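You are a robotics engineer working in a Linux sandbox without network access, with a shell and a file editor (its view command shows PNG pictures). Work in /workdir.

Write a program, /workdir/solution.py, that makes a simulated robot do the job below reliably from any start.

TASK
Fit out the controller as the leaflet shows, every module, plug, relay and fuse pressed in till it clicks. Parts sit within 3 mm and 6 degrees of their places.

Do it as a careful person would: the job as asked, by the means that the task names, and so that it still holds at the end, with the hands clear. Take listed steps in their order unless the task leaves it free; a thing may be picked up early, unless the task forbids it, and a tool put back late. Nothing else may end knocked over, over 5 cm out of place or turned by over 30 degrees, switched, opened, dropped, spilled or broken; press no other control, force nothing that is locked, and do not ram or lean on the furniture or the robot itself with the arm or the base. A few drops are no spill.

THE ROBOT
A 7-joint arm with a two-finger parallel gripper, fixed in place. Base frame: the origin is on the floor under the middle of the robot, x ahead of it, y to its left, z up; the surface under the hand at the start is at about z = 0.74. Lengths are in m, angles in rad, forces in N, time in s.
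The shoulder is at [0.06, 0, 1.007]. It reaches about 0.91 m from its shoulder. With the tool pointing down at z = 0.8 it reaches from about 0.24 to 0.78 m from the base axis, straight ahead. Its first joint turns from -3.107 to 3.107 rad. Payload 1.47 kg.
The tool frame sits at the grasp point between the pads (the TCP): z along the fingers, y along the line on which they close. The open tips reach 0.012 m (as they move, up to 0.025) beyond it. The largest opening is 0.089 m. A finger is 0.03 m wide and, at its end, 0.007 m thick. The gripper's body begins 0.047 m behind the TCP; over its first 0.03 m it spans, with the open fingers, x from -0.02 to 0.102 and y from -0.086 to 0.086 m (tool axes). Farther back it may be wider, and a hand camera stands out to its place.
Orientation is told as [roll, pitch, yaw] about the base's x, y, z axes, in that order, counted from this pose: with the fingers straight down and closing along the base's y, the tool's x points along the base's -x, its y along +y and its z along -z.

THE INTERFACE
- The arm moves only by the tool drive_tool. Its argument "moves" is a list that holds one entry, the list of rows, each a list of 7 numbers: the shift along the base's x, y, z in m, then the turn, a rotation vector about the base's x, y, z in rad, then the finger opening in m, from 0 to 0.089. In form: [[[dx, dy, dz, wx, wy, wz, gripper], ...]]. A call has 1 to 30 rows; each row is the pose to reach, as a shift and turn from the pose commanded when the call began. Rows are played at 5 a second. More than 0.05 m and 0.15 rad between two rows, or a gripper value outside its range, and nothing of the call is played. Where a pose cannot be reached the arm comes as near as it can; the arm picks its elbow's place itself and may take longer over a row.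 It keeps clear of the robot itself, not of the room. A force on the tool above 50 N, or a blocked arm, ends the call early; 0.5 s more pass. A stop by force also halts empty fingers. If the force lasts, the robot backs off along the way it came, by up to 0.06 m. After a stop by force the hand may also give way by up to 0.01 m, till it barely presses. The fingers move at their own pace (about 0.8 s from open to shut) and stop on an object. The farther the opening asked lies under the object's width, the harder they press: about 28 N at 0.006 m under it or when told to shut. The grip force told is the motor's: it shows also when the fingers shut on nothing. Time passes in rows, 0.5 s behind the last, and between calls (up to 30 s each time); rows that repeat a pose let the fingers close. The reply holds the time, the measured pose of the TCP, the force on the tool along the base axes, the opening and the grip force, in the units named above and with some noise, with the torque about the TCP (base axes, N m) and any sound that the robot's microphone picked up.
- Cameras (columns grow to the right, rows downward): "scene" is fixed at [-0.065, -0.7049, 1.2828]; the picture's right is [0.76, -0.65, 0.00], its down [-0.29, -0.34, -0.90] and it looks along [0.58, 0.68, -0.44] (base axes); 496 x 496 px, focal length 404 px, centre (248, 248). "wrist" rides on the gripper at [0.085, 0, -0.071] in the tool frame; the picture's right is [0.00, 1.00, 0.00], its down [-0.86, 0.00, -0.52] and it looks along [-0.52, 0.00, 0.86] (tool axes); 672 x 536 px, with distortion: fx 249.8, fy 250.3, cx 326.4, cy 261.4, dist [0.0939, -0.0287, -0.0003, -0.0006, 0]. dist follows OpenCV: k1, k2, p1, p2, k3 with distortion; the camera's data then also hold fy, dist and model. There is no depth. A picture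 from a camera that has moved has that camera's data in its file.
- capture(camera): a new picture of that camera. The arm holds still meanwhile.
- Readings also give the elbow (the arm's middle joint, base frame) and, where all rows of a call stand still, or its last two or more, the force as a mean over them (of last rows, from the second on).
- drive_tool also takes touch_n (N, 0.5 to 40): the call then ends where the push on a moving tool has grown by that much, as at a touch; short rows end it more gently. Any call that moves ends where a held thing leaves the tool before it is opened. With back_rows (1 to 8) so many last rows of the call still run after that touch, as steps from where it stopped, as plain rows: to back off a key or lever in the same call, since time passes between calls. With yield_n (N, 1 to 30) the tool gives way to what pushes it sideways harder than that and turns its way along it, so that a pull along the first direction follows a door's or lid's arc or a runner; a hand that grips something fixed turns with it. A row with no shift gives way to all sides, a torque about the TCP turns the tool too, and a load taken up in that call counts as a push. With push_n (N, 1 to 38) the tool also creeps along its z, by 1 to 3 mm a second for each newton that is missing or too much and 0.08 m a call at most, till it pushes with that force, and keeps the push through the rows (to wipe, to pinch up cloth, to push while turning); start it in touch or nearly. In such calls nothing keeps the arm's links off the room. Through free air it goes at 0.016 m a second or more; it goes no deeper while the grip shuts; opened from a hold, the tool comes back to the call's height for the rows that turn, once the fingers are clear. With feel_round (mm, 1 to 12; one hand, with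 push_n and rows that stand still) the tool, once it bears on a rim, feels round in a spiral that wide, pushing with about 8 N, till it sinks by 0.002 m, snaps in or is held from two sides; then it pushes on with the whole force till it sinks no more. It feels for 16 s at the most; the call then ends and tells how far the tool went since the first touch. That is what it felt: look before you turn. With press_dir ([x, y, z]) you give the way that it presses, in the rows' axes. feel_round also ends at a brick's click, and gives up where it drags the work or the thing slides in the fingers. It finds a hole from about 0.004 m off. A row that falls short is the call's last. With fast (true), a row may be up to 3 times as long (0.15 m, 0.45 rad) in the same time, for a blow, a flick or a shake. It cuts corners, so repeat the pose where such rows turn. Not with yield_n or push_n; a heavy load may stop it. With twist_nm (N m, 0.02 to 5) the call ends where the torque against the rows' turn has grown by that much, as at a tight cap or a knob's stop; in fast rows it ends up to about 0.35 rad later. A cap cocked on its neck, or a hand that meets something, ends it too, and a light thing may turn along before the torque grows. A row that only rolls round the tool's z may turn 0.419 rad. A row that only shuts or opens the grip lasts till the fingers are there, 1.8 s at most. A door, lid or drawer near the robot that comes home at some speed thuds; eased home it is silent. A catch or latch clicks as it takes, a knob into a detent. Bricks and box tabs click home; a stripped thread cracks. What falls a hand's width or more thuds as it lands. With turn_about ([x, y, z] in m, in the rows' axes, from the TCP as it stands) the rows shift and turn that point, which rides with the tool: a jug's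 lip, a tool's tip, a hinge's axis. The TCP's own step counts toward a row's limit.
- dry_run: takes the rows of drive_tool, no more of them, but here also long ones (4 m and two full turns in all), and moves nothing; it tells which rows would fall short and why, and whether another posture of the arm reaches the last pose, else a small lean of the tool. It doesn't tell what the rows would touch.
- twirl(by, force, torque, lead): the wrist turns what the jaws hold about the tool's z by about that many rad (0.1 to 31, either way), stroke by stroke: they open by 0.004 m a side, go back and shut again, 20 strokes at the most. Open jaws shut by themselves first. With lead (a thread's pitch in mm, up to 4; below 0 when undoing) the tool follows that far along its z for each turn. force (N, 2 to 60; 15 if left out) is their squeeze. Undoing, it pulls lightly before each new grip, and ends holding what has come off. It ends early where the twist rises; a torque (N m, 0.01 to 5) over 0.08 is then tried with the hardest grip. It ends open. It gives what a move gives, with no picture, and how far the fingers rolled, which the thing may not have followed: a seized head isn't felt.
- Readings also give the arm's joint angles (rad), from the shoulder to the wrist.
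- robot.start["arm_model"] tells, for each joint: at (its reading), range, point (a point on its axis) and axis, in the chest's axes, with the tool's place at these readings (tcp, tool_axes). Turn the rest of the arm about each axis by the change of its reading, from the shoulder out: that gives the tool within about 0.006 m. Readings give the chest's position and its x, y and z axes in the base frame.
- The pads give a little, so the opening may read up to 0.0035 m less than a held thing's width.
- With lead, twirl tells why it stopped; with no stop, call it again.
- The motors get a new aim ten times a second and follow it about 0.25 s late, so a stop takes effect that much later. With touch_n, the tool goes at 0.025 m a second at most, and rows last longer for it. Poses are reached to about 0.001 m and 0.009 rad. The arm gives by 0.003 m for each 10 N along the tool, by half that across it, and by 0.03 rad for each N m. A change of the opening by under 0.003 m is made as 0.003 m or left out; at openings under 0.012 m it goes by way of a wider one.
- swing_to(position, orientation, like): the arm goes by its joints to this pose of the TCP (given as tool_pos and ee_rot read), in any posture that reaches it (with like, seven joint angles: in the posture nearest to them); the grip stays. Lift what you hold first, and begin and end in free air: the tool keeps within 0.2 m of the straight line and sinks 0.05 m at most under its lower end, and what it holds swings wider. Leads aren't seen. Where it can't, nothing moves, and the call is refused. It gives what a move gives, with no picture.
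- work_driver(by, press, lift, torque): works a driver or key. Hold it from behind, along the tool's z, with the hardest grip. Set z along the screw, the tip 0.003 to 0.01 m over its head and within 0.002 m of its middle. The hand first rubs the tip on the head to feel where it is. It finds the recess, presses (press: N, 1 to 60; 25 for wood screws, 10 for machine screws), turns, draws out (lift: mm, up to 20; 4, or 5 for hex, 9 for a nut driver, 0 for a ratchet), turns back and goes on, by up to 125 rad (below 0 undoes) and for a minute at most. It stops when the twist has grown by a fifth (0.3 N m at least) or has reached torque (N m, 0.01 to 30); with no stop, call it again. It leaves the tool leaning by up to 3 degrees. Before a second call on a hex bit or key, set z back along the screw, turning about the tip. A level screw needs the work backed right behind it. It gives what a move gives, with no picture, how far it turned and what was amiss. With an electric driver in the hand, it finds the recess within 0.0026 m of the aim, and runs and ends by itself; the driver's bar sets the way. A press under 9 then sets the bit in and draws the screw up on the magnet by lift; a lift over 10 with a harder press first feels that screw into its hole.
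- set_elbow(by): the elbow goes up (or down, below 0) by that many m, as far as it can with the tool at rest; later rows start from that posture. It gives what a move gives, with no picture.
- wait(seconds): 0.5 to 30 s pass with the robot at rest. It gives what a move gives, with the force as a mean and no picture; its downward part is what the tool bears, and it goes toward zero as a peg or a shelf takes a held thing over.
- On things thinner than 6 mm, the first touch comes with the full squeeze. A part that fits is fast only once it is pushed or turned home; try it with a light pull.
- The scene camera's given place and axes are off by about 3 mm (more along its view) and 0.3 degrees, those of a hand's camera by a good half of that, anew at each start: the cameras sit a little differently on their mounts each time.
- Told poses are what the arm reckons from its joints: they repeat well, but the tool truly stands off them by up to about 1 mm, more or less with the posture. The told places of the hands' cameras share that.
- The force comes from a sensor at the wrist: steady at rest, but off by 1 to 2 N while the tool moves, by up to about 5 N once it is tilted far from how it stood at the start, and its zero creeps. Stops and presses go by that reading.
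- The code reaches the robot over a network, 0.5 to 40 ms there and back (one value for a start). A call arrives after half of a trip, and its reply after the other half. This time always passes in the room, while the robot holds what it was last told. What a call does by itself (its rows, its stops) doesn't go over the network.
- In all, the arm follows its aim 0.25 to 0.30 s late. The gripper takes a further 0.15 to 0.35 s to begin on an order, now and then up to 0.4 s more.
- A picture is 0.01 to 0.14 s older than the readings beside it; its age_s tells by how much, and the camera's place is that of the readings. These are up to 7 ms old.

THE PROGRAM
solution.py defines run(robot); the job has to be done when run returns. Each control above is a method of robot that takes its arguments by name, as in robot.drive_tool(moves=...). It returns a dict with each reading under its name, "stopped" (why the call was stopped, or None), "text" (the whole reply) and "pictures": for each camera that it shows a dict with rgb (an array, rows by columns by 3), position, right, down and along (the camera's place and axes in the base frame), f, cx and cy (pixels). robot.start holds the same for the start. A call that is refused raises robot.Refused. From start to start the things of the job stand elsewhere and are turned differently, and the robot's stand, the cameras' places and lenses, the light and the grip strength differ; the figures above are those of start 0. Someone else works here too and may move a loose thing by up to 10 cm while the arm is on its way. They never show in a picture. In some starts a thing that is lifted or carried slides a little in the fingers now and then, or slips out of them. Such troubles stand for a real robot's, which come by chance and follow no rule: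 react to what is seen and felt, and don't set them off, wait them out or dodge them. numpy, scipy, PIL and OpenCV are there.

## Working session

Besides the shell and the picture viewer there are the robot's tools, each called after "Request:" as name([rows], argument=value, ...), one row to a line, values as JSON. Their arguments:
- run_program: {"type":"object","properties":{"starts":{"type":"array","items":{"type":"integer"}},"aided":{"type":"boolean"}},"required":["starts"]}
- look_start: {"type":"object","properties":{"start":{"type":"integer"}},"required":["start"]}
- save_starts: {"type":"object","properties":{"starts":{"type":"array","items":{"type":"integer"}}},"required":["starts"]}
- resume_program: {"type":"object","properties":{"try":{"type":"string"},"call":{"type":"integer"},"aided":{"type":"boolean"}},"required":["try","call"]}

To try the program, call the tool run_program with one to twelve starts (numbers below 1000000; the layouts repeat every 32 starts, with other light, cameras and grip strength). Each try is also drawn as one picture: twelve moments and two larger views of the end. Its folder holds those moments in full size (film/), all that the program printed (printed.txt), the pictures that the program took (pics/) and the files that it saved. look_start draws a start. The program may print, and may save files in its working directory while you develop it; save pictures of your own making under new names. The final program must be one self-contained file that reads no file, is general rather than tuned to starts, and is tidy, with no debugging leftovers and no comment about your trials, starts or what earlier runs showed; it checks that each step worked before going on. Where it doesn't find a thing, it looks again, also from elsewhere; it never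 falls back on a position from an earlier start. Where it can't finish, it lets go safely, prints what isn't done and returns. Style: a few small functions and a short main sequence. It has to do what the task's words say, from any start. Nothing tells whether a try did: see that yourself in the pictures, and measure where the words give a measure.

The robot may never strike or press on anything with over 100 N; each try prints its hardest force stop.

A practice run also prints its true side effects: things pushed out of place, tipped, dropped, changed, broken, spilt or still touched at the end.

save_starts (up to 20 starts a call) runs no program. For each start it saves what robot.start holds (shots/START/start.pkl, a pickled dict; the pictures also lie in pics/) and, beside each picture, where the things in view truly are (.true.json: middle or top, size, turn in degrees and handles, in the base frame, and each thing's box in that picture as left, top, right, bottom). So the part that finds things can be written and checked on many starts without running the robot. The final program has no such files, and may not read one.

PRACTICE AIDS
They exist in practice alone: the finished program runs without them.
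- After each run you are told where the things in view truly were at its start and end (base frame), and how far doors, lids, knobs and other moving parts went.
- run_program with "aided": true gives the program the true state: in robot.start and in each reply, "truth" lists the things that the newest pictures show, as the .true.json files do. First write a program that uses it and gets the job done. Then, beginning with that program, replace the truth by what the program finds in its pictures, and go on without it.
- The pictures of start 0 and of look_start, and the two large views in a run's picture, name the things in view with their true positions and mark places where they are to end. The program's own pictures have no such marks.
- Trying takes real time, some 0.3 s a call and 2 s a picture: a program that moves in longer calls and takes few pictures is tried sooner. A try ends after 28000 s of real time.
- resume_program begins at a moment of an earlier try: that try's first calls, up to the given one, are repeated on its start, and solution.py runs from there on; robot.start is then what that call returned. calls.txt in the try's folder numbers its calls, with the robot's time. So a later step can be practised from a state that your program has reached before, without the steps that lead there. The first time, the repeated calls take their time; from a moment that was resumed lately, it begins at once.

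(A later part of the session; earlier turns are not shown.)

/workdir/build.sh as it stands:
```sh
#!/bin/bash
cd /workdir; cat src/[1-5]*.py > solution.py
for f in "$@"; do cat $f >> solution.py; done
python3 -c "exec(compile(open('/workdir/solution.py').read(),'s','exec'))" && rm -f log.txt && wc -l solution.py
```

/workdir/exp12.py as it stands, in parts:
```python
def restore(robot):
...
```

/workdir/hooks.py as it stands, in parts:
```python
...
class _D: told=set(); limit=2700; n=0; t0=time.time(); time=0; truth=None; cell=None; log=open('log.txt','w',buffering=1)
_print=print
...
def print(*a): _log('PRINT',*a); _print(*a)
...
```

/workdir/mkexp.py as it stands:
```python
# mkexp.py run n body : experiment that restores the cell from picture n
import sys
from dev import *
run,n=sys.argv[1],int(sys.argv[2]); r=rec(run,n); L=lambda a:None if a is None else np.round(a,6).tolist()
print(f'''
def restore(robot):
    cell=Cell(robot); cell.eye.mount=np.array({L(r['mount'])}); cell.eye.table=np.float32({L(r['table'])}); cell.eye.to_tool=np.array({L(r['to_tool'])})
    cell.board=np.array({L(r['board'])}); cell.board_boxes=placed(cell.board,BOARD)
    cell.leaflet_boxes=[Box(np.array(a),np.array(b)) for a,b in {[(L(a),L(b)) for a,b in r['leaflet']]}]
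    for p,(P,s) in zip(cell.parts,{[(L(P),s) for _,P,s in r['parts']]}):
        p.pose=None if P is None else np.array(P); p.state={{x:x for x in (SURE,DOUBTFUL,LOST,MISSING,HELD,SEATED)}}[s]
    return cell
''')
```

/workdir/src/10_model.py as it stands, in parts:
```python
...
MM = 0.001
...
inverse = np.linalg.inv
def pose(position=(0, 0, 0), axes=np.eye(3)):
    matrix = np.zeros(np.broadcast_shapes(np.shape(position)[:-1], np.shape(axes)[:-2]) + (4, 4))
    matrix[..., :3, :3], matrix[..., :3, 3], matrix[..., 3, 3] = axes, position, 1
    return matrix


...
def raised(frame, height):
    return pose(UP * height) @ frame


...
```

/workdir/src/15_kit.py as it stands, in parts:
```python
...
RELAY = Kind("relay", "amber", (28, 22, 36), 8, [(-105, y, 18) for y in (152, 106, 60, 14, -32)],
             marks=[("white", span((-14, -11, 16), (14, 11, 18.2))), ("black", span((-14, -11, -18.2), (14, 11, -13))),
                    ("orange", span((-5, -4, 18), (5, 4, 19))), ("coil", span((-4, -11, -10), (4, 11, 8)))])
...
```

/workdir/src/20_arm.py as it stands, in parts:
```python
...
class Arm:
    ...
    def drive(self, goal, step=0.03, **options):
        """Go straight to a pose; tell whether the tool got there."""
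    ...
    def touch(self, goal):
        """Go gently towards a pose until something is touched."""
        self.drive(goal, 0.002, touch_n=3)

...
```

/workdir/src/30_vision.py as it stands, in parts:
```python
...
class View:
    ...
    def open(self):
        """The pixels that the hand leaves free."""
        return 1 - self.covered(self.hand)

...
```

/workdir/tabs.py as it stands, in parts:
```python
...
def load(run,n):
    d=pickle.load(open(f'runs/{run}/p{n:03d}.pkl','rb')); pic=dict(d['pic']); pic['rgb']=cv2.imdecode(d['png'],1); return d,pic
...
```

View /workdir/v/a.png

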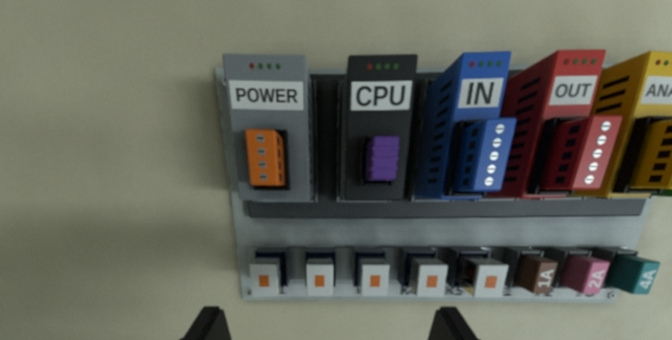

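```bash
cd /workdir && rm -rf runs/*/pics; awk '$2>850 && $2<870' runs/030_start140/calls.txt; python3 mkexp.py 030_start140 69 > exp13.py; python3 - <<'EOF'
import pickle,numpy as np
np.set_printoptions(precision=4,suppress=True)
d=pickle.load(open('/workdir/runs/030_start140/p069.pkl','rb'))
print(d['tool'],d['held'],d['gap'])
print([ (t['name'],t['centre'],t['yaw']) for t in d['truth'] if 'relay' in t['name']])
EOF
grep -c "passed its limit" runs/0[23]*/log.txt | grep -v ":0"
```

```text
501 850.9 s drive_tool
502 852.0 s drive_tool
503 852.0 s capture
504 853.1 s drive_tool
505 854.2 s swing_to
506 855.3 s wait
507 855.3 s capture
508 857.9 s drive_tool
509 859.2 s drive_tool
510 868.5 s drive_tool
511 869.4 s drive_tool
[[ 0.9959 -0.004   0.0909  0.538 ]
 [-0.0036 -1.     -0.0053 -0.0063]
 [ 0.0909  0.005  -0.9958  0.8495]
 [ 0.      0.      0.      1.    ]] [[ 0.9962 -0.      0.0875 -0.0003]
 [-0.     -1.     -0.      0.    ]
 [ 0.0875  0.     -0.9962  0.021 ]
 [ 0.      0.      0.      1.    ]] 0.022
[('plug-in relay', [0.539, 0.086, 0.776], -90.0), ('plug-in relay', [0.539, 0.04, 0.776], -90.0), ('plug-in relay', [0.635, 0.287, 0.758], -51.0), ('plug-in relay', [0.54, -0.007, 0.829], -90.0)]
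runs/024_start72/log.txt:1
runs/024_start74/log.txt:1
runs/024_start77/log.txt:1
runs/025_start100/log.txt:1
runs/025_start75/log.txt:1
runs/030_start140/log.txt:2
```

```bash
cd /workdir && for r in 024_start72 024_start74 024_start77 025_start100 025_start75; do grep -B3 -A2 "passed its limit" runs/$r/log.txt | cut -c1-150; grep -B12 "passed its limit" runs/$r/log.txt | grep MOVE | tail -1 | cut -c1-170; echo; done; grep -B12 "passed its limit" runs/030_start140/log.txt | grep MOVE | cut -c1-170
cat >> exp13.py <<'EOF'

def run(robot):
    cell=restore(robot); arm=cell.arm; arm.opening=0.0
    held=np.array([[0.9962,0,0.0875,-0.0003],[0,-1,0,0],[0.0875,0,-0.9962,0.021],[0,0,0,1]])
    held[:3,:3]=Rotation.from_matrix(held[:3,:3]).as_matrix()
    seat=cell.board@RELAY.seats[3]
    base=seat@inverse(held)
    for dx,dy in [(0,0),(1,0),(-1,0),(0,1),(0,-1),(2,0),(-2,0),(0,2),(0,-2),(1,1),(-1,-1),(1,-1),(-1,1)]:
        tool=pose((dx*MM,dy*MM,0))@base
        arm.drive(raised(tool,0.012),touch_n=5)
        t=_D.time
        arm.touch(raised(tool,0.001))
        _print(dx,dy,round(_D.time-t,2),(arm.tool-tool)[:3,3]*1000,arm.force,arm.snaps,str(arm.stopped)[:400 if 'limit' in str(arm.stopped) else 40])
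        if arm.snaps: break
        arm.drive(raised(arm.tool,0.012))
EOF
./build.sh hooks.py exp13.py
```

```text
[724|663|p73]   held (array([-0.1,  0.9, -0. ]), [0.17, 0.55], ' ERR[ 1.4  0.1 -0.6] dyaw0 tilt0')
[724|663|p73]   gripped 0.0221 27.9
[728|668|p74]   slide 1.0 [-0.6  0.  -0.3] [ 0.  -0.8 -0. ]  ERR[ 0.7  0.5 -0.6] dyaw0 tilt0
[732|672|p74]    reply ['stopped in row 2: the force on the tool passed its limit at 50 N (the readings are from after the stop); the c']
[732|672|p74]    drive fell short [-1.5 -0.7  6.1] [ 0.2 -0.1  0.1] [-0.6  0.5  0.7] stopped in row 2: th
[740|680|p74]   press {'feel_round': 5} snaps 1 went [-1.3 -1.  -6.3] [-0.4  0.9  0.4]
[714|655|p71] MOVE relay seat from [ 467.1 -271.8  758.2] yaw-26 up[0.0, 0.0, 1.0] axis 1  lean 5 twist -0.1 tip [ 0.3  0.  -4. ]

[442|432|p47]   gripped 0.016 27.8
[446|436|p48]   slide 1.0 [-0.8 -0.  -0.6] [ 0.  -0.3 -0. ]  ERR[-0.8  1.3 -1.1] dyaw-0 tilt0
[450|440|p48]    drive fell short [-0.1  0.1  4.7] [-0.1  0.3 -0.2] [0.2 0.7 0. ] stopped in row 2: th
[452|442|p48]    reply ['stopped in row 6: the force on the tool passed its limit at 50 N (the readings are from after the stop); the c']
[452|442|p48]   press {'feel_round': 5} snaps 0 went [-1.6 -0.2 -0.3] [-0.7  0.6  2. ]
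[455|446|p49]   slide 1.0 [-0.4 -0.   0.3] [ 0. -0. -0.]  ERR[-0.9  0.6 -0.6] dyaw-0 tilt0
[430|424|p45] MOVE red plug seat from [ 667.  -344.4  752.5] yaw-21 up[0.0, 0.0, 1.0] axis 1  lean 0 twist -0.2 tip [-0.  0. -2.]

[632|587|p63]    drive fell short [-0.4  0.3  8.2] [-0.1  0.   0.1] [-4.6  1.7  9.9] stopped in row 1: th
[649|607|p63]   press {'feel_round': 5} snaps 0 went [-3.8  2.7 -4. ] [ 7.9 -0.5  4.3]
[654|613|p64]   slide 1.0 [-0.2 -0.  -0.1] [-0.  -0.6  0. ]  ERR[ 0.5 -0.7  0.1] dyaw0 tilt0
[657|615|p64]    reply ['stopped in row 2: the force on the tool passed its limit at 50 N (the readings are from after the stop); the c']
[657|615|p64]    drive fell short [-0.4  0.6  6.8] [0.1 0.5 0.3] [-1.8  0.6  2.3] stopped in row 2: th
[674|634|p64]   press {'feel_round': 5} snaps 0 went [-2.   1.3 -2.9] [ 8.7 -0.7  3.2]
[615|572|p60] MOVE relay seat from [ 505.9 -233.8  758.2] yaw14 up[0.0, 0.0, 1.0] axis 1  lean 5 twist -0.8 tip [ 0.3  0.  -4. ]

[406|441|p47]   gripped 0.0161 28.1
[411|449|p48]   slide 1.0 [-0.2 -0.  -0.2] [-0.  0. -0.]  ERR[-1.7  1.6 -0.9] dyaw1 tilt0
[414|452|p48]    drive fell short [0.  0.2 5.4] [ 0.  -0.1 -0. ] [-0.6  0.7 -0.2] stopped in row 5: th
[416|454|p48]    reply ['stopped in row 6: the force on the tool passed its limit at 50 N (the readings are from after the stop); the c']
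[416|454|p48]   press {'feel_round': 5} snaps 0 went [-1.4 -0.1 -0.5] [-1.5  0.3  2.4]
[419|459|p49]   slide 1.0 [-0.6 -0.   0. ] [-0.   0.2 -0. ]  ERR[-1.7  1.  -0.6] dyaw0 tilt0
[396|434|p45] MOVE supply plug seat from [ 553.8 -302.7  753. ] yaw-20 up[0.0, 0.0, 1.0] axis 1  lean 0 twist -0.2 tip [0. 0. 0.]

[353|380|p38]   held (array([-0.1, -0.6, -0. ]), [-0.04, 0.73], ' ERR[ 0.1 -0.2 -0.1] dyaw-1 tilt0')
[353|380|p38]   gripped 0.016 28.4
[360|386|p39]   slide 1.0 [-0.3  0.  -1.8] [-0.   0.1 -0. ]  ERR[ 0.5  0.1 -0.5] dyaw0 tilt0
[363|390|p39]    reply ['stopped in row 5: the force on the tool passed its limit at 50 N (the readings are from after the stop); the c']
[363|390|p39]    drive fell short [-1.4 -0.1  6.3] [-0.2  0.1  0.2] [-0.3 -0.6  1.4] stopped in row 5: th
[381|411|p39]   press {'feel_round': 5} snaps 0 went [-1.4 -1.3 -3.3] [ 5.9 -0.3  5.4]
[342|372|p36] MOVE supply plug seat from [ 603.5 -306.5  753. ] yaw19 up[0.0, 0.0, 1.0] axis 1  lean 0 twist -0.9 tip [0. 0. 0.]

[841|959|p66] MOVE relay seat from [ 389.9 -256.4  758. ] yaw-26 up[0.0, 0.0, 1.0] axis 1  lean 5 twist -0.2 tip [ 0.3  0.  -4. ]
[1002|1125|p78] MOVE 4 A fuse seat from [ 588.9 -392.1  753.4] yaw-29 up[0.0, 0.0, 1.0] axis 1  lean 5 twist -0.1 tip [0. 0. 0.]
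1498 solution.py
```

Request:
resume_program(try="030_start140", call=507, aided=true)

```text
start 140: the program ran to its end; ended at 902 s after 39 calls; force stops 0; side effects: plc relay3 is still touched; picture: runs/031_start140/film.png
truly, at the start (base frame, m): grey power module middle [0.755, 0.391, 0.771], turned -75.0 degrees; orange supply plug middle [0.48, -0.142, 0.753], turned -61.0 degrees; black processor module middle [0.71, -0.228, 0.771], turned -68.0 degrees; purple memory key middle [0.554, 0.382, 0.753], turned -111.0 degrees; blue input module middle [0.801, 0.262, 0.771], turned -82.0 degrees; blue terminal plug middle [0.522, 0.241, 0.753], turned -69.0 degrees; red output module middle [0.715, -0.423, 0.771], turned -64.0 degrees; red terminal plug middle [0.522, -0.333, 0.753], turned -79.0 degrees; yellow analogue module middle [0.659, -0.341, 0.771], turned -100.0 degrees; yellow terminal plug middle [0.471, -0.222, 0.753], turned -79.0 degrees; green bus module middle [0.69, 0.222, 0.771], turned -88.0 degrees; green terminal plug middle [0.475, 0.123, 0.753], turned -117.0 degrees; plug-in relay middle [0.448, 0.259, 0.758], turned -130.0 degrees; plug-in relay middle [0.414, -0.178, 0.758], turned -58.0 degrees; plug-in relay middle [0.635, 0.287, 0.758], turned -51.0 degrees; plug-in relay middle [0.39, -0.256, 0.758], turned -116.0 degrees
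truly, at the end (base frame, m): grey power module middle [0.646, 0.116, 0.787], turned -90.0 degrees; orange supply plug middle [0.628, 0.116, 0.825], turned -90.0 degrees; black processor module middle [0.646, 0.048, 0.787], turned -90.0 degrees; purple memory key middle [0.628, 0.048, 0.825], turned -90.0 degrees; blue input module middle [0.646, -0.01, 0.787], turned -90.0 degrees; blue terminal plug middle [0.628, -0.01, 0.825], turned -90.0 degrees; red output module middle [0.646, -0.062, 0.787], turned -90.0 degrees; red terminal plug middle [0.628, -0.062, 0.825], turned -90.0 degrees; yellow analogue module middle [0.646, -0.114, 0.787], turned -90.0 degrees; yellow terminal plug middle [0.628, -0.114, 0.825], turned -90.0 degrees; green bus module middle [0.646, -0.166, 0.787], turned -90.0 degrees; green terminal plug middle [0.628, -0.166, 0.825], turned -90.0 degrees; plug-in relay middle [0.539, 0.086, 0.776], turned -90.0 degrees; plug-in relay middle [0.539, 0.04, 0.776], turned -90.0 degrees; plug-in relay middle [0.635, 0.287, 0.758], turned -51.0 degrees; plug-in relay middle [0.539, -0.005, 0.797], turned -90.0 degrees
0 0 1.5 [-0.2  0.6  8. ] [-1.9  0.7  1.4] 0 stopped in row 5: the force on the tool 
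1 0 1.4 [-0.6  0.3  8.3] [ 0.8 -0.1  0.4] 0 stopped in row 4: the force on the tool 
-1 0 1.5 [0.7 0.8 7.7] [ 0.9 -0.1  0.6] 0 stopped in row 5: the force on the tool 
0 1 1.3 [-0.2  0.3  7.8] [-2.  -1.2  1.8] 0 stopped in row 4: the force on the tool 
0 -1 1.6 [-0.5  1.7  7. ] [-1.5  1.3  2.3] 0 stopped in row 5: the force on the tool 
2 0 1.5 [-0.2  0.6  7.6] [ 0.2 -0.2  0.6] 0 stopped in row 5: the force on the tool 
-2 0 1.7 [1.3 0.3 6.9] [2.5 1.2 1.8] 0 stopped in row 5: the force on the tool 
0 2 1.5 [-0.2 -1.1  8. ] [-0.6 -1.6  0.7] 0 stopped in row 5: the force on the tool 
0 -2 1.5 [-0.1 -0.4  8. ] [ 0.6 -0.3  0.9] 0 stopped in row 5: the force on the tool 
1 1 1.5 [0.3 0.3 6.7] [0.3 0.1 0.4] 0 stopped in row 5: the force on the tool 
-1 -1 1.5 [0.1 0.1 8. ] [ 0.7 -0.1  0.1] 0 stopped in row 5: the force on the tool 
1 -1 1.6 [-0.3  0.5  5.7] [ 0.1 -0.3  0.6] 0 stopped in row 5: the force on the tool 
-1 1 1.5 [ 0.5 -0.4  7.7] [ 0.4 -1.1  0.6] 0 stopped in row 5: the force on the tool
```

```bash
cd /workdir && rm -rf runs/*/pics; ./build.sh hooks.py
```

```text
1474 solution.py
```

Request:
run_program(starts=[143,160,161,162,163,164,165,166,167,168,169], aided=true)

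```text
start 143: the program ran to its end; ended at 1105 s after 640 calls; force stops 0; side effects: none; picture: runs/032_start143/film.png
truly, at the start (base frame, m): grey power module middle [0.693, 0.433, 0.771], turned -88.0 degrees; orange supply plug middle [0.698, -0.222, 0.753], turned -82.0 degrees; black processor module middle [0.682, -0.279, 0.771], turned -102.0 degrees; purple memory key middle [0.584, 0.402, 0.753], turned -65.0 degrees; blue input module middle [0.673, 0.349, 0.771], turned -61.0 degrees; blue terminal plug middle [0.572, 0.272, 0.753], turned -58.0 degrees; red output module middle [0.722, -0.435, 0.771], turned -57.0 degrees; red terminal plug middle [0.659, -0.373, 0.753], turned -95.0 degrees; yellow analogue module middle [0.793, -0.267, 0.771], turned -99.0 degrees; yellow terminal plug middle [0.593, -0.311, 0.753], turned -107.0 degrees; green bus module middle [0.654, 0.203, 0.771], turned -90.0 degrees; green terminal plug middle [0.485, 0.245, 0.753], turned -116.0 degrees; plug-in relay middle [0.406, 0.253, 0.758], turned -80.0 degrees; plug-in relay middle [0.514, -0.249, 0.758], turned -78.0 degrees; plug-in relay middle [0.474, 0.327, 0.758], turned -84.0 degrees; plug-in relay middle [0.427, -0.314, 0.758], turned -120.0 degrees
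truly, at the end (base frame, m): grey power module middle [0.646, 0.116, 0.787], turned -90.0 degrees; orange supply plug middle [0.628, 0.116, 0.825], turned -90.0 degrees; black processor module middle [0.646, 0.048, 0.787], turned -90.0 degrees; purple memory key middle [0.628, 0.048, 0.825], turned -90.0 degrees; blue input module middle [0.646, -0.01, 0.787], turned -90.0 degrees; blue terminal plug middle [0.628, -0.01, 0.825], turned -90.0 degrees; red output module middle [0.646, -0.062, 0.787], turned -90.0 degrees; red terminal plug middle [0.628, -0.062, 0.825], turned -90.0 degrees; yellow analogue module middle [0.646, -0.114, 0.787], turned -90.0 degrees; yellow terminal plug middle [0.628, -0.114, 0.825], turned -90.0 degrees; green bus module middle [0.646, -0.166, 0.787], turned -90.0 degrees; green terminal plug middle [0.628, -0.166, 0.825], turned -90.0 degrees; plug-in relay middle [0.539, 0.086, 0.776], turned -90.0 degrees; plug-in relay middle [0.539, 0.04, 0.776], turned -90.0 degrees; plug-in relay middle [0.539, -0.052, 0.776], turned -90.0 degrees; plug-in relay middle [0.539, -0.006, 0.776], turned -90.0 degrees
All parts are fitted.

start 160: the program ran to its end; ended at 1157 s after 680 calls; force stops 0; side effects: none; picture: runs/032_start160/film.png
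truly, at the start (base frame, m): grey power module middle [0.785, 0.338, 0.771], turned -91.0 degrees; orange supply plug middle [0.478, -0.186, 0.753], turned -91.0 degrees; black processor module middle [0.699, -0.285, 0.771], turned -90.0 degrees; purple memory key middle [0.706, 0.266, 0.753], turned -99.0 degrees; blue input module middle [0.672, 0.305, 0.771], turned -92.0 degrees; blue terminal plug middle [0.696, 0.221, 0.753], turned -125.0 degrees; red output module middle [0.798, -0.362, 0.771], turned -91.0 degrees; red terminal plug middle [0.507, -0.367, 0.753], turned -101.0 degrees; yellow analogue module middle [0.686, -0.378, 0.771], turned -116.0 degrees; yellow terminal plug middle [0.601, -0.318, 0.753], turned -91.0 degrees; green bus module middle [0.794, 0.173, 0.771], turned -78.0 degrees; green terminal plug middle [0.636, 0.207, 0.753], turned -81.0 degrees; plug-in relay middle [0.439, 0.342, 0.758], turned -85.0 degrees; plug-in relay middle [0.382, -0.245, 0.758], turned -48.0 degrees; plug-in relay middle [0.426, 0.237, 0.758], turned -98.0 degrees; plug-in relay middle [0.399, -0.338, 0.758], turned -70.0 degrees
truly, at the end (base frame, m): grey power module middle [0.646, 0.116, 0.787], turned -90.0 degrees; black processor module middle [0.646, 0.048, 0.787], turned -90.0 degrees; purple memory key middle [0.628, 0.048, 0.825], turned -90.0 degrees; blue input module middle [0.646, -0.01, 0.787], turned -90.0 degrees; blue terminal plug middle [0.628, -0.01, 0.825], turned -90.0 degrees; red output module middle [0.646, -0.062, 0.787], turned -90.0 degrees; red terminal plug middle [0.628, -0.062, 0.825], turned -90.0 degrees; yellow analogue module middle [0.646, -0.114, 0.787], turned -90.0 degrees; yellow terminal plug middle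 [0.628, -0.114, 0.825], turned -90.0 degrees; green bus module middle [0.646, -0.166, 0.787], turned -90.0 degrees; green terminal plug middle [0.628, -0.166, 0.825], turned -90.0 degrees; plug-in relay middle [0.539, 0.04, 0.776], turned -89.0 degrees; plug-in relay middle [0.539, -0.006, 0.776], turned -90.0 degrees; plug-in relay middle [0.539, 0.086, 0.776], turned -90.0 degrees; plug-in relay middle [0.539, -0.052, 0.776], turned -89.0 degrees; plug-in relay middle [0.539, 0.132, 0.776], turned -90.0 degrees
memory key: the fingers did not shut on it squarely
relay: it slipped out of the fingers
All parts are fitted.

start 161: the program ran to its end; ended at 1144 s after 692 calls; force stops 0; side effects: none; picture: runs/032_start161/film.png
truly, at the start (base frame, m): grey power module middle [0.786, 0.333, 0.771], turned -66.0 degrees; orange supply plug middle [0.516, -0.227, 0.753], turned -77.0 degrees; black processor module middle [0.727, -0.252, 0.771], turned -115.0 degrees; purple memory key middle [0.473, 0.427, 0.753], turned -109.0 degrees; blue input module middle [0.659, 0.352, 0.771], turned -80.0 degrees; blue terminal plug middle [0.565, 0.309, 0.753], turned -84.0 degrees; red output module middle [0.788, -0.349, 0.771], turned -75.0 degrees; red terminal plug middle [0.463, -0.27, 0.753], turned -102.0 degrees; yellow analogue module middle [0.678, -0.379, 0.771], turned -107.0 degrees; yellow terminal plug middle [0.589, -0.335, 0.753], turned -114.0 degrees; green bus module middle [0.66, 0.215, 0.771], turned -76.0 degrees; green terminal plug middle [0.574, 0.232, 0.753], turned -59.0 degrees; plug-in relay middle [0.413, 0.32, 0.758], turned -84.0 degrees; plug-in relay middle [0.394, -0.168, 0.758], turned -114.0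 degrees; plug-in relay middle [0.405, 0.258, 0.758], turned -86.0 degrees; plug-in relay middle [0.366, -0.239, 0.758], turned -54.0 degrees
truly, at the end (base frame, m): grey power module middle [0.646, 0.116, 0.787], turned -90.0 degrees; orange supply plug middle [0.628, 0.116, 0.825], turned -90.0 degrees; black processor module middle [0.646, 0.048, 0.787], turned -90.0 degrees; purple memory key middle [0.628, 0.048, 0.825], turned -90.0 degrees; blue input module middle [0.646, -0.01, 0.787], turned -90.0 degrees; blue terminal plug middle [0.628, -0.01, 0.825], turned -90.0 degrees; red output module middle [0.646, -0.062, 0.787], turned -90.0 degrees; red terminal plug middle [0.628, -0.062, 0.825], turned -90.0 degrees; yellow analogue module middle [0.646, -0.114, 0.787], turned -90.0 degrees; yellow terminal plug middle [0.628, -0.114, 0.825], turned -90.0 degrees; green bus module middle [0.646, -0.166, 0.787], turned -90.0 degrees; green terminal plug middle [0.628, -0.166, 0.825], turned -90.0 degrees; plug-in relay middle [0.539, -0.052, 0.776], turned -90.0 degrees; plug-in relay middle [0.539, 0.04, 0.776], turned -89.0 degrees; plug-in relay middle [0.539, 0.086, 0.776], turned -90.0 degrees; plug-in relay middle [0.539, -0.006, 0.776], turned -90.0 degrees
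power module: it slipped out of the fingers
power module: things are not where they were
bus module: it slipped out of the fingers
All parts are fitted.

start 162: the program ran to its end; ended at 1108 s after 662 calls; force stops 0; side effects: none; picture: runs/032_start162/film.png
truly, at the start (base frame, m): grey power module middle [0.688, 0.385, 0.771], turned -113.0 degrees; orange supply plug middle [0.617, -0.238, 0.753], turned -81.0 degrees; black processor module middle [0.772, -0.241, 0.771], turned -69.0 degrees; purple memory key middle [0.471, 0.426, 0.753], turned -77.0 degrees; blue input module middle [0.681, 0.293, 0.771], turned -98.0 degrees; blue terminal plug middle [0.461, 0.186, 0.753], turned -114.0 degrees; red output module middle [0.647, -0.429, 0.771], turned -88.0 degrees; red terminal plug middle [0.441, -0.258, 0.753], turned -89.0 degrees; yellow analogue module middle [0.672, -0.355, 0.771], turned -79.0 degrees; yellow terminal plug middle [0.595, -0.373, 0.753], turned -89.0 degrees; green bus module middle [0.656, 0.229, 0.771], turned -107.0 degrees; green terminal plug middle [0.546, 0.209, 0.753], turned -104.0 degrees; plug-in relay middle [0.425, 0.392, 0.758], turned -105.0 degrees; plug-in relay middle [0.417, -0.203, 0.758], turned -57.0 degrees; plug-in relay middle [0.369, 0.174, 0.758], turned -71.0 degrees; plug-in relay middle [0.399, -0.329, 0.758], turned -70.0 degrees
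truly, at the end (base frame, m): grey power module middle [0.646, 0.116, 0.787], turned -90.0 degrees; orange supply plug middle [0.628, 0.116, 0.825], turned -90.0 degrees; black processor module middle [0.646, 0.048, 0.787], turned -90.0 degrees; purple memory key middle [0.628, 0.048, 0.825], turned -90.0 degrees; blue input module middle [0.646, -0.01, 0.787], turned -90.0 degrees; blue terminal plug middle [0.628, -0.01, 0.825], turned -90.0 degrees; red output module middle [0.646, -0.062, 0.787], turned -90.0 degrees; red terminal plug middle [0.628, -0.062, 0.825], turned -90.0 degrees; yellow analogue module middle [0.646, -0.114, 0.787], turned -90.0 degrees; yellow terminal plug middle [0.628, -0.114, 0.825], turned -90.0 degrees; green bus module middle [0.646, -0.166, 0.787], turned -90.0 degrees; green terminal plug middle [0.628, -0.166, 0.825], turned -90.0 degrees; plug-in relay middle [0.539, -0.052, 0.776], turned -90.0 degrees; plug-in relay middle [0.539, 0.04, 0.776], turned -90.0 degrees; plug-in relay middle [0.539, 0.086, 0.776], turned -90.0 degrees; plug-in relay middle [0.539, -0.006, 0.776], turned -90.0 degrees
processor module: things are not where they were
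All parts are fitted.

start 163: the program ran to its end; ended at 1027 s after 615 calls; force stops 0; side effects: none; picture: runs/032_start163/film.png
truly, at the start (base frame, m): grey power module middle [0.793, 0.364, 0.771], turned -70.0 degrees; orange supply plug middle [0.474, -0.224, 0.753], turned -87.0 degrees; black processor module middle [0.679, -0.231, 0.771], turned -90.0 degrees; purple memory key middle [0.524, 0.43, 0.753], turned -99.0 degrees; blue input module middle [0.671, 0.362, 0.771], turned -61.0 degrees; blue terminal plug middle [0.459, 0.287, 0.753], turned -96.0 degrees; red output module middle [0.789, -0.426, 0.771], turned -126.0 degrees; red terminal plug middle [0.669, -0.329, 0.753], turned -89.0 degrees; yellow analogue module middle [0.751, -0.336, 0.771], turned -55.0 degrees; yellow terminal plug middle [0.492, -0.272, 0.753], turned -91.0 degrees; green bus module middle [0.695, 0.229, 0.771], turned -112.0 degrees; green terminal plug middle [0.591, 0.22, 0.753], turned -112.0 degrees; plug-in relay middle [0.412, 0.338, 0.758], turned -123.0 degrees; plug-in relay middle [0.465, -0.179, 0.758], turned -58.0 degrees; plug-in relay middle [0.418, 0.239, 0.758], turned -114.0 degrees; plug-in relay middle [0.475, -0.331, 0.758], turned -112.0 degrees
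truly, at the end (base frame, m): grey power module middle [0.646, 0.116, 0.787], turned -90.0 degrees; orange supply plug middle [0.628, 0.116, 0.825], turned -90.0 degrees; black processor module middle [0.646, 0.048, 0.787], turned -90.0 degrees; purple memory key middle [0.628, 0.048, 0.825], turned -90.0 degrees; blue input module middle [0.646, -0.01, 0.787], turned -90.0 degrees; blue terminal plug middle [0.628, -0.01, 0.825], turned -90.0 degrees; red output module middle [0.646, -0.062, 0.787], turned -90.0 degrees; red terminal plug middle [0.628, -0.062, 0.825], turned -90.0 degrees; yellow analogue module middle [0.646, -0.114, 0.787], turned -90.0 degrees; yellow terminal plug middle [0.628, -0.114, 0.825], turned -90.0 degrees; green bus module middle [0.646, -0.166, 0.787], turned -90.0 degrees; green terminal plug middle [0.628, -0.166, 0.825], turned -90.0 degrees; plug-in relay middle [0.539, -0.052, 0.776], turned -90.0 degrees; plug-in relay middle [0.539, 0.04, 0.776], turned -90.0 degrees; plug-in relay middle [0.539, 0.132, 0.776], turned -90.0 degrees; plug-in relay middle [0.539, -0.006, 0.776], turned -90.0 degrees
All parts are fitted.

start 164: the program ran to its end; ended at 1233 s after 724 calls; force stops 0; side effects: none; picture: runs/032_start164/film.png
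truly, at the start (base frame, m): grey power module middle [0.793, 0.293, 0.771], turned -68.0 degrees; orange supply plug middle [0.552, -0.305, 0.753], turned -112.0 degrees; black processor module middle [0.744, -0.268, 0.771], turned -93.0 degrees; purple memory key middle [0.516, 0.345, 0.753], turned -117.0 degrees; blue input module middle [0.68, 0.3, 0.771], turned -113.0 degrees; blue terminal plug middle [0.512, 0.292, 0.753], turned -66.0 degrees; red output module middle [0.71, -0.469, 0.771], turned -63.0 degrees; red terminal plug middle [0.465, -0.314, 0.753], turned -59.0 degrees; yellow analogue module middle [0.764, -0.37, 0.771], turned -56.0 degrees; yellow terminal plug middle [0.616, -0.324, 0.753], turned -65.0 degrees; green bus module middle [0.676, 0.213, 0.771], turned -78.0 degrees; green terminal plug middle [0.506, 0.201, 0.753], turned -64.0 degrees; plug-in relay middle [0.404, 0.392, 0.758], turned -77.0 degrees; plug-in relay middle [0.446, -0.163, 0.758], turned -79.0 degrees; plug-in relay middle [0.409, 0.321, 0.758], turned -45.0 degrees; plug-in relay middle [0.599, -0.231, 0.758], turned -112.0 degrees
truly, at the end (base frame, m): grey power module middle [0.646, 0.116, 0.787], turned -90.0 degrees; black processor module middle [0.646, 0.048, 0.787], turned -90.0 degrees; purple memory key middle [0.628, 0.048, 0.825], turned -90.0 degrees; blue input module middle [0.646, -0.01, 0.787], turned -90.0 degrees; blue terminal plug middle [0.628, -0.01, 0.825], turned -90.0 degrees; red output module middle [0.646, -0.062, 0.787], turned -90.0 degrees; red terminal plug middle [0.628, -0.062, 0.825], turned -90.0 degrees; yellow analogue module middle [0.646, -0.114, 0.787], turned -90.0 degrees; yellow terminal plug middle [0.628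, -0.114, 0.825], turned -90.0 degrees; green bus module middle [0.646, -0.166, 0.787], turned -90.0 degrees; green terminal plug middle [0.628, -0.166, 0.825], turned -89.0 degrees; plug-in relay middle [0.539, -0.052, 0.776], turned -90.0 degrees; plug-in relay middle [0.539, 0.086, 0.776], turned -90.0 degrees; plug-in relay middle [0.539, -0.006, 0.776], turned -90.0 degrees; plug-in relay middle [0.539, 0.04, 0.776], turned -91.0 degrees; plug-in relay middle [0.539, 0.132, 0.776], turned -91.0 degrees
analogue module: the hand did not get where it should
All parts are fitted.

start 165: the program ran to its end; ended at 1320 s after 813 calls; force stops 0; side effects: none; picture: runs/032_start165/film.png
truly, at the start (base frame, m): grey power module middle [0.735, 0.401, 0.771], turned -96.0 degrees; orange supply plug middle [0.48, -0.157, 0.753], turned -58.0 degrees; black processor module middle [0.677, -0.246, 0.771], turned -87.0 degrees; purple memory key middle [0.525, 0.433, 0.753], turned -120.0 degrees; blue input module middle [0.78, 0.234, 0.771], turned -86.0 degrees; blue terminal plug middle [0.513, 0.248, 0.753], turned -124.0 degrees; red output module middle [0.777, -0.44, 0.771], turned -49.0 degrees; red terminal plug middle [0.587, -0.399, 0.753], turned -101.0 degrees; yellow analogue module middle [0.674, -0.307, 0.771], turned -100.0 degrees; yellow terminal plug middle [0.446, -0.327, 0.753], turned -117.0 degrees; green bus module middle [0.674, 0.219, 0.771], turned -90.0 degrees; green terminal plug middle [0.595, 0.254, 0.753], turned -127.0 degrees; plug-in relay middle [0.398, 0.355, 0.758], turned -91.0 degrees; plug-in relay middle [0.444, -0.206, 0.758], turned -90.0 degrees; plug-in relay middle [0.458, 0.329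, 0.758], turned -107.0 degrees; plug-in relay middle [0.639, -0.4, 0.758], turned -119.0 degrees
truly, at the end (base frame, m): grey power module middle [0.646, 0.116, 0.787], turned -90.0 degrees; orange supply plug middle [0.628, 0.116, 0.825], turned -90.0 degrees; black processor module middle [0.646, 0.048, 0.787], turned -90.0 degrees; purple memory key middle [0.628, 0.048, 0.825], turned -90.0 degrees; blue input module middle [0.646, -0.01, 0.787], turned -90.0 degrees; blue terminal plug middle [0.628, -0.01, 0.825], turned -90.0 degrees; red output module middle [0.646, -0.062, 0.787], turned -90.0 degrees; red terminal plug middle [0.628, -0.062, 0.825], turned -90.0 degrees; yellow analogue module middle [0.646, -0.114, 0.787], turned -90.0 degrees; yellow terminal plug middle [0.628, -0.114, 0.825], turned -90.0 degrees; green bus module middle [0.646, -0.166, 0.787], turned -90.0 degrees; green terminal plug middle [0.628, -0.166, 0.825], turned -90.0 degrees; plug-in relay middle [0.539, -0.006, 0.776], turned -90.0 degrees; plug-in relay middle [0.539, 0.04, 0.776], turned -90.0 degrees; plug-in relay middle [0.539, 0.086, 0.776], turned -90.0 degrees; plug-in relay middle [0.539, -0.052, 0.776], turned -90.0 degrees
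power module: it slipped out of the fingers
red plug: it slipped out of the fingers
relay: the fingers did not shut on it squarely
All parts are fitted.

start 166: the program ran to its end; ended at 1600 s after 922 calls; force stops 0; side effects: none; picture: runs/032_start166/film.png
truly, at the start (base frame, m): grey power module middle [0.812, 0.338, 0.771], turned -46.0 degrees; orange supply plug middle [0.463, -0.27, 0.753], turned -84.0 degrees; black processor module middle [0.675, -0.254, 0.771], turned -121.0 degrees; purple memory key middle [0.544, 0.452, 0.753], turned -116.0 degrees; blue input module middle [0.678, 0.319, 0.771], turned -102.0 degrees; blue terminal plug middle [0.505, 0.303, 0.753], turned -113.0 degrees; red output module middle [0.663, -0.48, 0.771], turned -92.0 degrees; red terminal plug middle [0.448, -0.341, 0.753], turned -125.0 degrees; yellow analogue module middle [0.711, -0.386, 0.771], turned -102.0 degrees; yellow terminal plug middle [0.653, -0.324, 0.753], turned -113.0 degrees; green bus module middle [0.67, 0.208, 0.771], turned -66.0 degrees; green terminal plug middle [0.526, 0.213, 0.753], turned -72.0 degrees; plug-in relay middle [0.408, 0.381, 0.758], turned -69.0 degrees; plug-in relay middle [0.465, -0.157, 0.758], turned -106.0 degrees; plug-in relay middle [0.4, 0.191, 0.758], turned -91.0 degrees; plug-in relay middle [0.626, -0.374, 0.758], turned -90.0 degrees
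truly, at the end (base frame, m): grey power module middle [0.646, 0.116, 0.787], turned -89.0 degrees; orange supply plug middle [0.628, 0.116, 0.825], turned -90.0 degrees; black processor module middle [0.646, 0.048, 0.787], turned -90.0 degrees; purple memory key middle [0.628, 0.048, 0.825], turned -90.0 degrees; blue input module middle [0.646, -0.01, 0.787], turned -90.0 degrees; blue terminal plug middle [0.628, -0.01, 0.825], turned -90.0 degrees; red output module middle [0.646, -0.062, 0.787], turned -90.0 degrees; red terminal plug middle [0.628, -0.062, 0.825], turned -90.0 degrees; yellow analogue module middle [0.646, -0.114, 0.787], turned -89.0 degrees; yellow terminal plug middle [0.628, -0.114, 0.825], turned -90.0 degrees; green bus module middle [0.646, -0.166, 0.787], turned -90.0 degrees; green terminal plug middle [0.628, -0.166, 0.825], turned -90.0 degrees; plug-in relay middle [0.539, -0.052, 0.776], turned -90.0 degrees; plug-in relay middle [0.539, 0.04, 0.776], turned -90.0 degrees; plug-in relay middle [0.539, 0.086, 0.776], turned -89.0 degrees; plug-in relay middle [0.539, -0.006, 0.776], turned -89.0 degrees
power module: it slipped out of the fingers
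power module: it slipped out of the fingers
2 A fuse: it slipped out of the fingers
4 A fuse: it slipped out of the fingers
All parts are fitted.

start 167: the program ran to its end; ended at 1142 s after 669 calls; force stops 0; side effects: none; picture: runs/032_start167/film.png
truly, at the start (base frame, m): grey power module middle [0.767, 0.405, 0.771], turned -73.0 degrees; orange supply plug middle [0.617, -0.255, 0.753], turned -91.0 degrees; black processor module middle [0.695, -0.27, 0.771], turned -84.0 degrees; purple memory key middle [0.512, 0.408, 0.753], turned -90.0 degrees; blue input module middle [0.67, 0.306, 0.771], turned -117.0 degrees; blue terminal plug middle [0.546, 0.306, 0.753], turned -89.0 degrees; red output module middle [0.752, -0.425, 0.771], turned -73.0 degrees; red terminal plug middle [0.522, -0.26, 0.753], turned -109.0 degrees; yellow analogue module middle [0.717, -0.341, 0.771], turned -104.0 degrees; yellow terminal plug middle [0.462, -0.319, 0.753], turned -107.0 degrees; green bus module middle [0.694, 0.217, 0.771], turned -61.0 degrees; green terminal plug middle [0.527, 0.2, 0.753], turned -70.0 degrees; plug-in relay middle [0.459, 0.394, 0.758], turned -101.0 degrees; plug-in relay middle [0.467, -0.146, 0.758], turned -63.0 degrees; plug-in relay middle [0.451, 0.176, 0.758], turned -122.0 degrees; plug-in relay middle [0.468, -0.251, 0.758], turned -119.0 degrees
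truly, at the end (base frame, m): grey power module middle [0.646, 0.116, 0.787], turned -90.0 degrees; orange supply plug middle [0.628, 0.116, 0.825], turned -90.0 degrees; black processor module middle [0.646, 0.048, 0.787], turned -90.0 degrees; purple memory key middle [0.628, 0.048, 0.825], turned -89.0 degrees; blue input module middle [0.646, -0.01, 0.787], turned -90.0 degrees; blue terminal plug middle [0.628, -0.01, 0.825], turned -90.0 degrees; red output module middle [0.646, -0.062, 0.787], turned -90.0 degrees; red terminal plug middle [0.628, -0.062, 0.825], turned -90.0 degrees; yellow analogue module middle [0.646, -0.114, 0.787], turned -90.0 degrees; yellow terminal plug middle [0.628, -0.114, 0.825], turned -90.0 degrees; green bus module middle [0.645, -0.166, 0.787], turned -90.0 degrees; green terminal plug middle [0.628, -0.166, 0.825], turned -90.0 degrees; plug-in relay middle [0.539, -0.052, 0.776], turned -89.0 degrees; plug-in relay middle [0.539, 0.04, 0.776], turned -90.0 degrees; plug-in relay middle [0.539, 0.132, 0.776], turned -90.0 degrees; plug-in relay middle [0.539, -0.006, 0.776], turned -89.0 degrees
processor module: the hand did not get where it should
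All parts are fitted.

start 168: the program ran to its end; ended at 1068 s after 636 calls; force stops 0; side effects: none; picture: runs/032_start168/film.png
truly, at the start (base frame, m): grey power module middle [0.702, 0.369, 0.771], turned -88.0 degrees; orange supply plug middle [0.555, -0.245, 0.753], turned -93.0 degrees; black processor module middle [0.758, -0.266, 0.771], turned -56.0 degrees; purple memory key middle [0.497, 0.421, 0.753], turned -116.0 degrees; blue input module middle [0.674, 0.294, 0.771], turned -102.0 degrees; blue terminal plug middle [0.464, 0.248, 0.753], turned -67.0 degrees; red output module middle [0.781, -0.428, 0.771], turned -49.0 degrees; red terminal plug middle [0.637, -0.418, 0.753], turned -84.0 degrees; yellow analogue module middle [0.675, -0.356, 0.771], turned -71.0 degrees; yellow terminal plug middle [0.46, -0.2, 0.753], turned -119.0 degrees; green bus module middle [0.653, 0.194, 0.771], turned -79.0 degrees; green terminal plug middle [0.574, 0.261, 0.753], turned -52.0 degrees; plug-in relay middle [0.45, 0.341, 0.758], turned -57.0 degrees; plug-in relay middle [0.466, -0.271, 0.758], turned -116.0 degrees; plug-in relay middle [0.471, 0.18, 0.758], turned -48.0 degrees; plug-in relay middle [0.395, -0.236, 0.758], turned -76.0 degrees
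truly, at the end (base frame, m): grey power module middle [0.646, 0.116, 0.787], turned -90.0 degrees; orange supply plug middle [0.628, 0.116, 0.825], turned -90.0 degrees; black processor module middle [0.646, 0.048, 0.787], turned -90.0 degrees; purple memory key middle [0.628, 0.048, 0.825], turned -90.0 degrees; blue input module middle [0.646, -0.01, 0.787], turned -90.0 degrees; blue terminal plug middle [0.628, -0.01, 0.825], turned -90.0 degrees; red output module middle [0.646, -0.062, 0.787], turned -90.0 degrees; red terminal plug middle [0.628, -0.062, 0.825], turned -90.0 degrees; yellow analogue module middle [0.646, -0.114, 0.787], turned -90.0 degrees; yellow terminal plug middle [0.628, -0.114, 0.825], turned -90.0 degrees; green bus module middle [0.645, -0.166, 0.787], turned -90.0 degrees; green terminal plug middle [0.628, -0.166, 0.825], turned -90.0 degrees; plug-in relay middle [0.539, -0.052, 0.776], turned -90.0 degrees; plug-in relay middle [0.539, -0.006, 0.776], turned -90.0 degrees; plug-in relay middle [0.539, 0.132, 0.776], turned -89.0 degrees; plug-in relay middle [0.539, 0.04, 0.776], turned -90.0 degrees
power module: things are not where they were
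All parts are fitted.

start 169: the program ran to its end; ended at 1002 s after 618 calls; force stops 0; side effects: none; picture: runs/032_start169/film.png
truly, at the start (base frame, m): grey power module middle [0.705, 0.402, 0.771], turned -114.0 degrees; orange supply plug middle [0.466, -0.188, 0.753], turned -112.0 degrees; black processor module middle [0.715, -0.254, 0.771], turned -84.0 degrees; purple memory key middle [0.486, 0.414, 0.753], turned -100.0 degrees; blue input module middle [0.711, 0.291, 0.771], turned -85.0 degrees; blue terminal plug middle [0.534, 0.291, 0.753], turned -74.0 degrees; red output module middle [0.782, -0.409, 0.771], turned -92.0 degrees; red terminal plug middle [0.452, -0.391, 0.753], turned -127.0 degrees; yellow analogue module middle [0.747, -0.336, 0.771], turned -88.0 degrees; yellow terminal plug middle [0.653, -0.306, 0.753], turned -86.0 degrees; green bus module middle [0.722, 0.194, 0.771], turned -77.0 degrees; green terminal plug middle [0.492, 0.218, 0.753], turned -121.0 degrees; plug-in relay middle [0.393, 0.264, 0.758], turned -105.0 degrees; plug-in relay middle [0.478, -0.283, 0.758], turned -77.0 degrees; plug-in relay middle [0.639, 0.234, 0.758], turned -111.0 degrees; plug-in relay middle [0.374, -0.315, 0.758], turned -58.0 degrees
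truly, at the end (base frame, m): grey power module middle [0.646, 0.116, 0.787], turned -90.0 degrees; orange supply plug middle [0.628, 0.116, 0.825], turned -90.0 degrees; black processor module middle [0.646, 0.048, 0.787], turned -90.0 degrees; purple memory key middle [0.628, 0.048, 0.825], turned -90.0 degrees; blue input module middle [0.646, -0.01, 0.787], turned -90.0 degrees; blue terminal plug middle [0.628, -0.01, 0.825], turned -90.0 degrees; red output module middle [0.646, -0.062, 0.787], turned -90.0 degrees; red terminal plug middle [0.628, -0.062, 0.825], turned -90.0 degrees; yellow analogue module middle [0.646, -0.114, 0.787], turned -90.0 degrees; yellow terminal plug middle [0.628, -0.114, 0.825], turned -89.0 degrees; green bus module middle [0.646, -0.166, 0.787], turned -90.0 degrees; green terminal plug middle [0.628, -0.166, 0.825], turned -90.0 degrees; plug-in relay middle [0.539, 0.04, 0.776], turned -90.0 degrees; plug-in relay middle [0.539, -0.006, 0.776], turned -90.0 degrees; plug-in relay middle [0.539, 0.086, 0.776], turned -90.0 degrees; plug-in relay middle [0.539, -0.052, 0.776], turned -90.0 degrees
All parts are fitted.
```

```bash
cd /workdir && rm -rf runs/*/pics; grep -H "UNSEATED\|REFUSED" runs/032_*/log.txt | cut -c1-120; for s in 164 167; do grep -B6 -A16 "did not get" runs/032_start$s/log.txt | grep -v "refine" | cut -c1-210; echo; done; for s in 165 166; do grep "MOVE\|PRINT\|SURVEY" runs/032_start$s/log.txt | grep -v " seat from.*up\[0.0, 0.0, 1.0\]" | cut -c1-200; echo; done
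```

```text
runs/032_start160/log.txt:[477|700|p51] UNSEATED processor module  ERR[ 1.8  0.2 -3.5] dyaw-0 tilt5
[340|548|p39]   press {'slant': 0.42} snaps 0 went [ 0.   0.  -0.2] [0.  0.1 3.4]
[342|551|p39] MOVE analogue module seat from [ 762.9 -372.3  767.8] yaw32 up[0.0, 0.0, 1.0] axis 0  lean 30 twist 0.6 tip [ 0.  -3.5  2. ]
[356|565|p41]   held (array([-0.4, -0.3,  0. ]), [0.59, 0.52], ' ERR[-0.5 -1.6  0.1] dyaw-0 tilt0')
[356|565|p41]   gripped 0.08 27.5
[362|573|p41]    drive fell short [0.6 0.8 4. ] [ 0.1 -0.1 -0.2] [-9.4  4.3 17.4] None
[362|573|p41] PRINT analogue module: the hand did not get where it should
[364|575|p41]    reply ['heard: pop']
[364|575|p41]    drive fell short [-0.6 -1.5  8.4] [-0.6  0.3 -0.1] [ 0.5  0.8 -1.9] None
[366|577|p41]    drive fell short [ 1.2  0.3 86.7] [ 0.1 -0.3  0.1] [ 0.7  1.1 -0.6] stopped in row 8: th
[370|580|p41]  EXAMINE analogue module lost
[386|609|p44]  find analogue module [42, 43, 44] region [0.646, -0.115, 0.258] 0.95 [ 645.6 -145.1  779.9] yaw-1 up[0.0, 1.0, 0.0]  ERR[ 1.1 -1.6 -0.1] dyaw179 tilt90
[386|611|p44]  EXAMINE analogue module doubtful

[102|175|p21]    drive fell short [ 0.6 -0.4  8.2] [-0.  -0.3  0. ] [ 0.6 -0.2 -2.1] stopped in row 6: th
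[105|180|p21]   press {'feel_round': 5} snaps 1 went [ 1.   0.  -7.4] [-2.3 -1.6  0.6]
[119|192|p21]   press {'slant': 0.42} snaps 0 went [ 0.2  0.1 -0.3] [-1.4 -0.5  3.9]
[120|200|p21] MOVE processor module seat from [ 692.6 -269.6  768. ] yaw6 up[0.0, 0.0, 1.0] axis 1  lean 0 twist -0.5 tip [-0.  0. -8.]
[129|209|p22]    drive fell short [ 0.3 -0.7 40. ] [ 0.2  0.  -0.2] [-0.2  0.2  1. ] stopped in row 1: th
[129|209|p22] PRINT processor module: the hand did not get where it should
[130|210|p22]  EXAMINE processor module lost
[148|231|p25]  find processor module [23, 24, 25] region [0.689, -0.27, 0.246] 0.62 [ 713.2 -246.8  768. ] yaw3 up[0.0, 0.0, 1.0]  ERR[-1.3  1.3  0.5] dyaw-1 tilt0
[148|240|p25]  EXAMINE processor module doubtful
[166|262|p28]  find processor module [26, 27, 28] region [0.713, -0.247, 0.048] 0.64 [ 713.1 -247.3  768. ] yaw3 up[0.0, 0.0, 1.0]  ERR[-1.4  0.8  0.5] dyaw-1 tilt0
[166|263|p28] MOVE processor module seat from [ 713.1 -247.1  767.2] yaw3 up[0.0, 0.0, 1.0] axis 1  lean 5 twist -0.4 tip [ 0.5  0.  -6. ]

[28|31|p8]  SURVEY
[99|224|p20] PRINT power module: it slipped out of the fingers
[147|313|p26] MOVE power module to [380.  60. 764.] yaw9 up[0.0, -1.0, 0.0] from [725.4 111.8 775. ] yaw99 up[0.0, 0.0, -1.0] axis 0  lean 55 twist 0.0 tip [  0.  -13.8  -4.8]
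[196|365|p32] MOVE power module to [380.   0. 768.] yaw0 up[0.0, 0.0, 1.0] from [380.3  60.7 764. ] yaw8 up[-0.0, -1.0, -0.0] axis 0  lean 50 twist 2.2 tip [0.  6.1 5.1]
[678|933|p67] PRINT red plug: it slipped out of the fingers
[709|975|p73] MOVE red plug to [380. -20. 748.] yaw-3 up[0.0, -1.0, 0.0] from [ 628.  -269.2  748. ] yaw-18 up[0.0, -1.0, -0.0] axis 2  lean 0 twist -0.1 tip [0. 2. 0.]
[755|1025|p79] MOVE red plug to [500. 460. 753.] yaw43 up[0.0, 0.0, 1.0] from [381.7 -19.1 748. ] yaw-3 up[-0.0, -1.0, 0.0] axis 0  lean 25 twist -1.2 tip [ 0.  -0.1  4.5]
[1010|1327|p99] PRINT relay: the fingers did not shut on it squarely
[1320|1654|p129] PRINT All parts are fitted.

[29|38|p8]  SURVEY
[94|216|p20] PRINT power module: it slipped out of the fingers
[131|262|p26] MOVE power module to [ 380. -460.  768.] yaw-50 up[0.0, 0.0, 1.0] from [759.1 166.4 763.9] yaw-9 up[0.0, 1.0, 0.0] axis 0  lean 25 twist 1.8 tip [ 0.   5.3 -1.9]
[145|277|p28] PRINT power module: it slipped out of the fingers
[182|319|p34] MOVE power module to [ 380. -460.  768.] yaw-50 up[0.0, 0.0, 1.0] from [755.5 171.6 764. ] yaw-14 up[-0.0, 1.0, -0.0] axis 0  lean 25 twist 1.9 tip [ 0.   5.3 -1.9]
[1157|1494|p98] PRINT 2 A fuse: it slipped out of the fingers
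[1197|1541|p104] MOVE 2 A fuse to [ 440. -320.  747.] yaw-36 up[0.0, -1.0, 0.0] from [ 535.9 -124.1  771.2] yaw-1 up[-0.03, -0.74, -0.67] axis 0  lean 42 twist 1.7 tip [  0.   2. -16.]
[1243|1577|p110] MOVE 2 A fuse to [ 380. -380.  754.] yaw-45 up[0.0, 0.0, 1.0] from [ 439.9 -321.4  747. ] yaw-35 up[0.0, -1.0, -0.0] axis 0  lean 55 twist 1.9 tip [ 0.  -7.7 -3. ]
[1344|1658|p121] PRINT 4 A fuse: it slipped out of the fingers
[1383|1724|p127] MOVE 4 A fuse to [ 380. -380.  754.] yaw-8 up[-1.0, 0.0, -0.0] from [ 565.2 -156.   762. ] yaw-26 up[-0.76, 0.62, -0.18] axis 2 SKEW lean 2 twist 0.3 tip [-5.6 -0.7 -0.6]
[1452|1771|p133] MOVE 4 A fuse to [440. 320. 754.] yaw36 up[0.0, 0.0, 1.0] from [ 381.8 -382.4  753.9] yaw180 up[-1.0, -0.0, 0.0] axis 1  lean 30 twist 1.6 tip [0.3 0.  4.5]
[1501|1814|p139] MOVE 4 A fuse to [400. 360. 754.] yaw12 up[0.0, 0.0, 1.0] from [438.4 319.5 754. ] yaw0 up[1.0, -0.0, -0.0] axis 1  lean 40 twist 0.0 tip [3.1 0.  2.6]
[1600|1900|p151] PRINT All parts are fitted.
```

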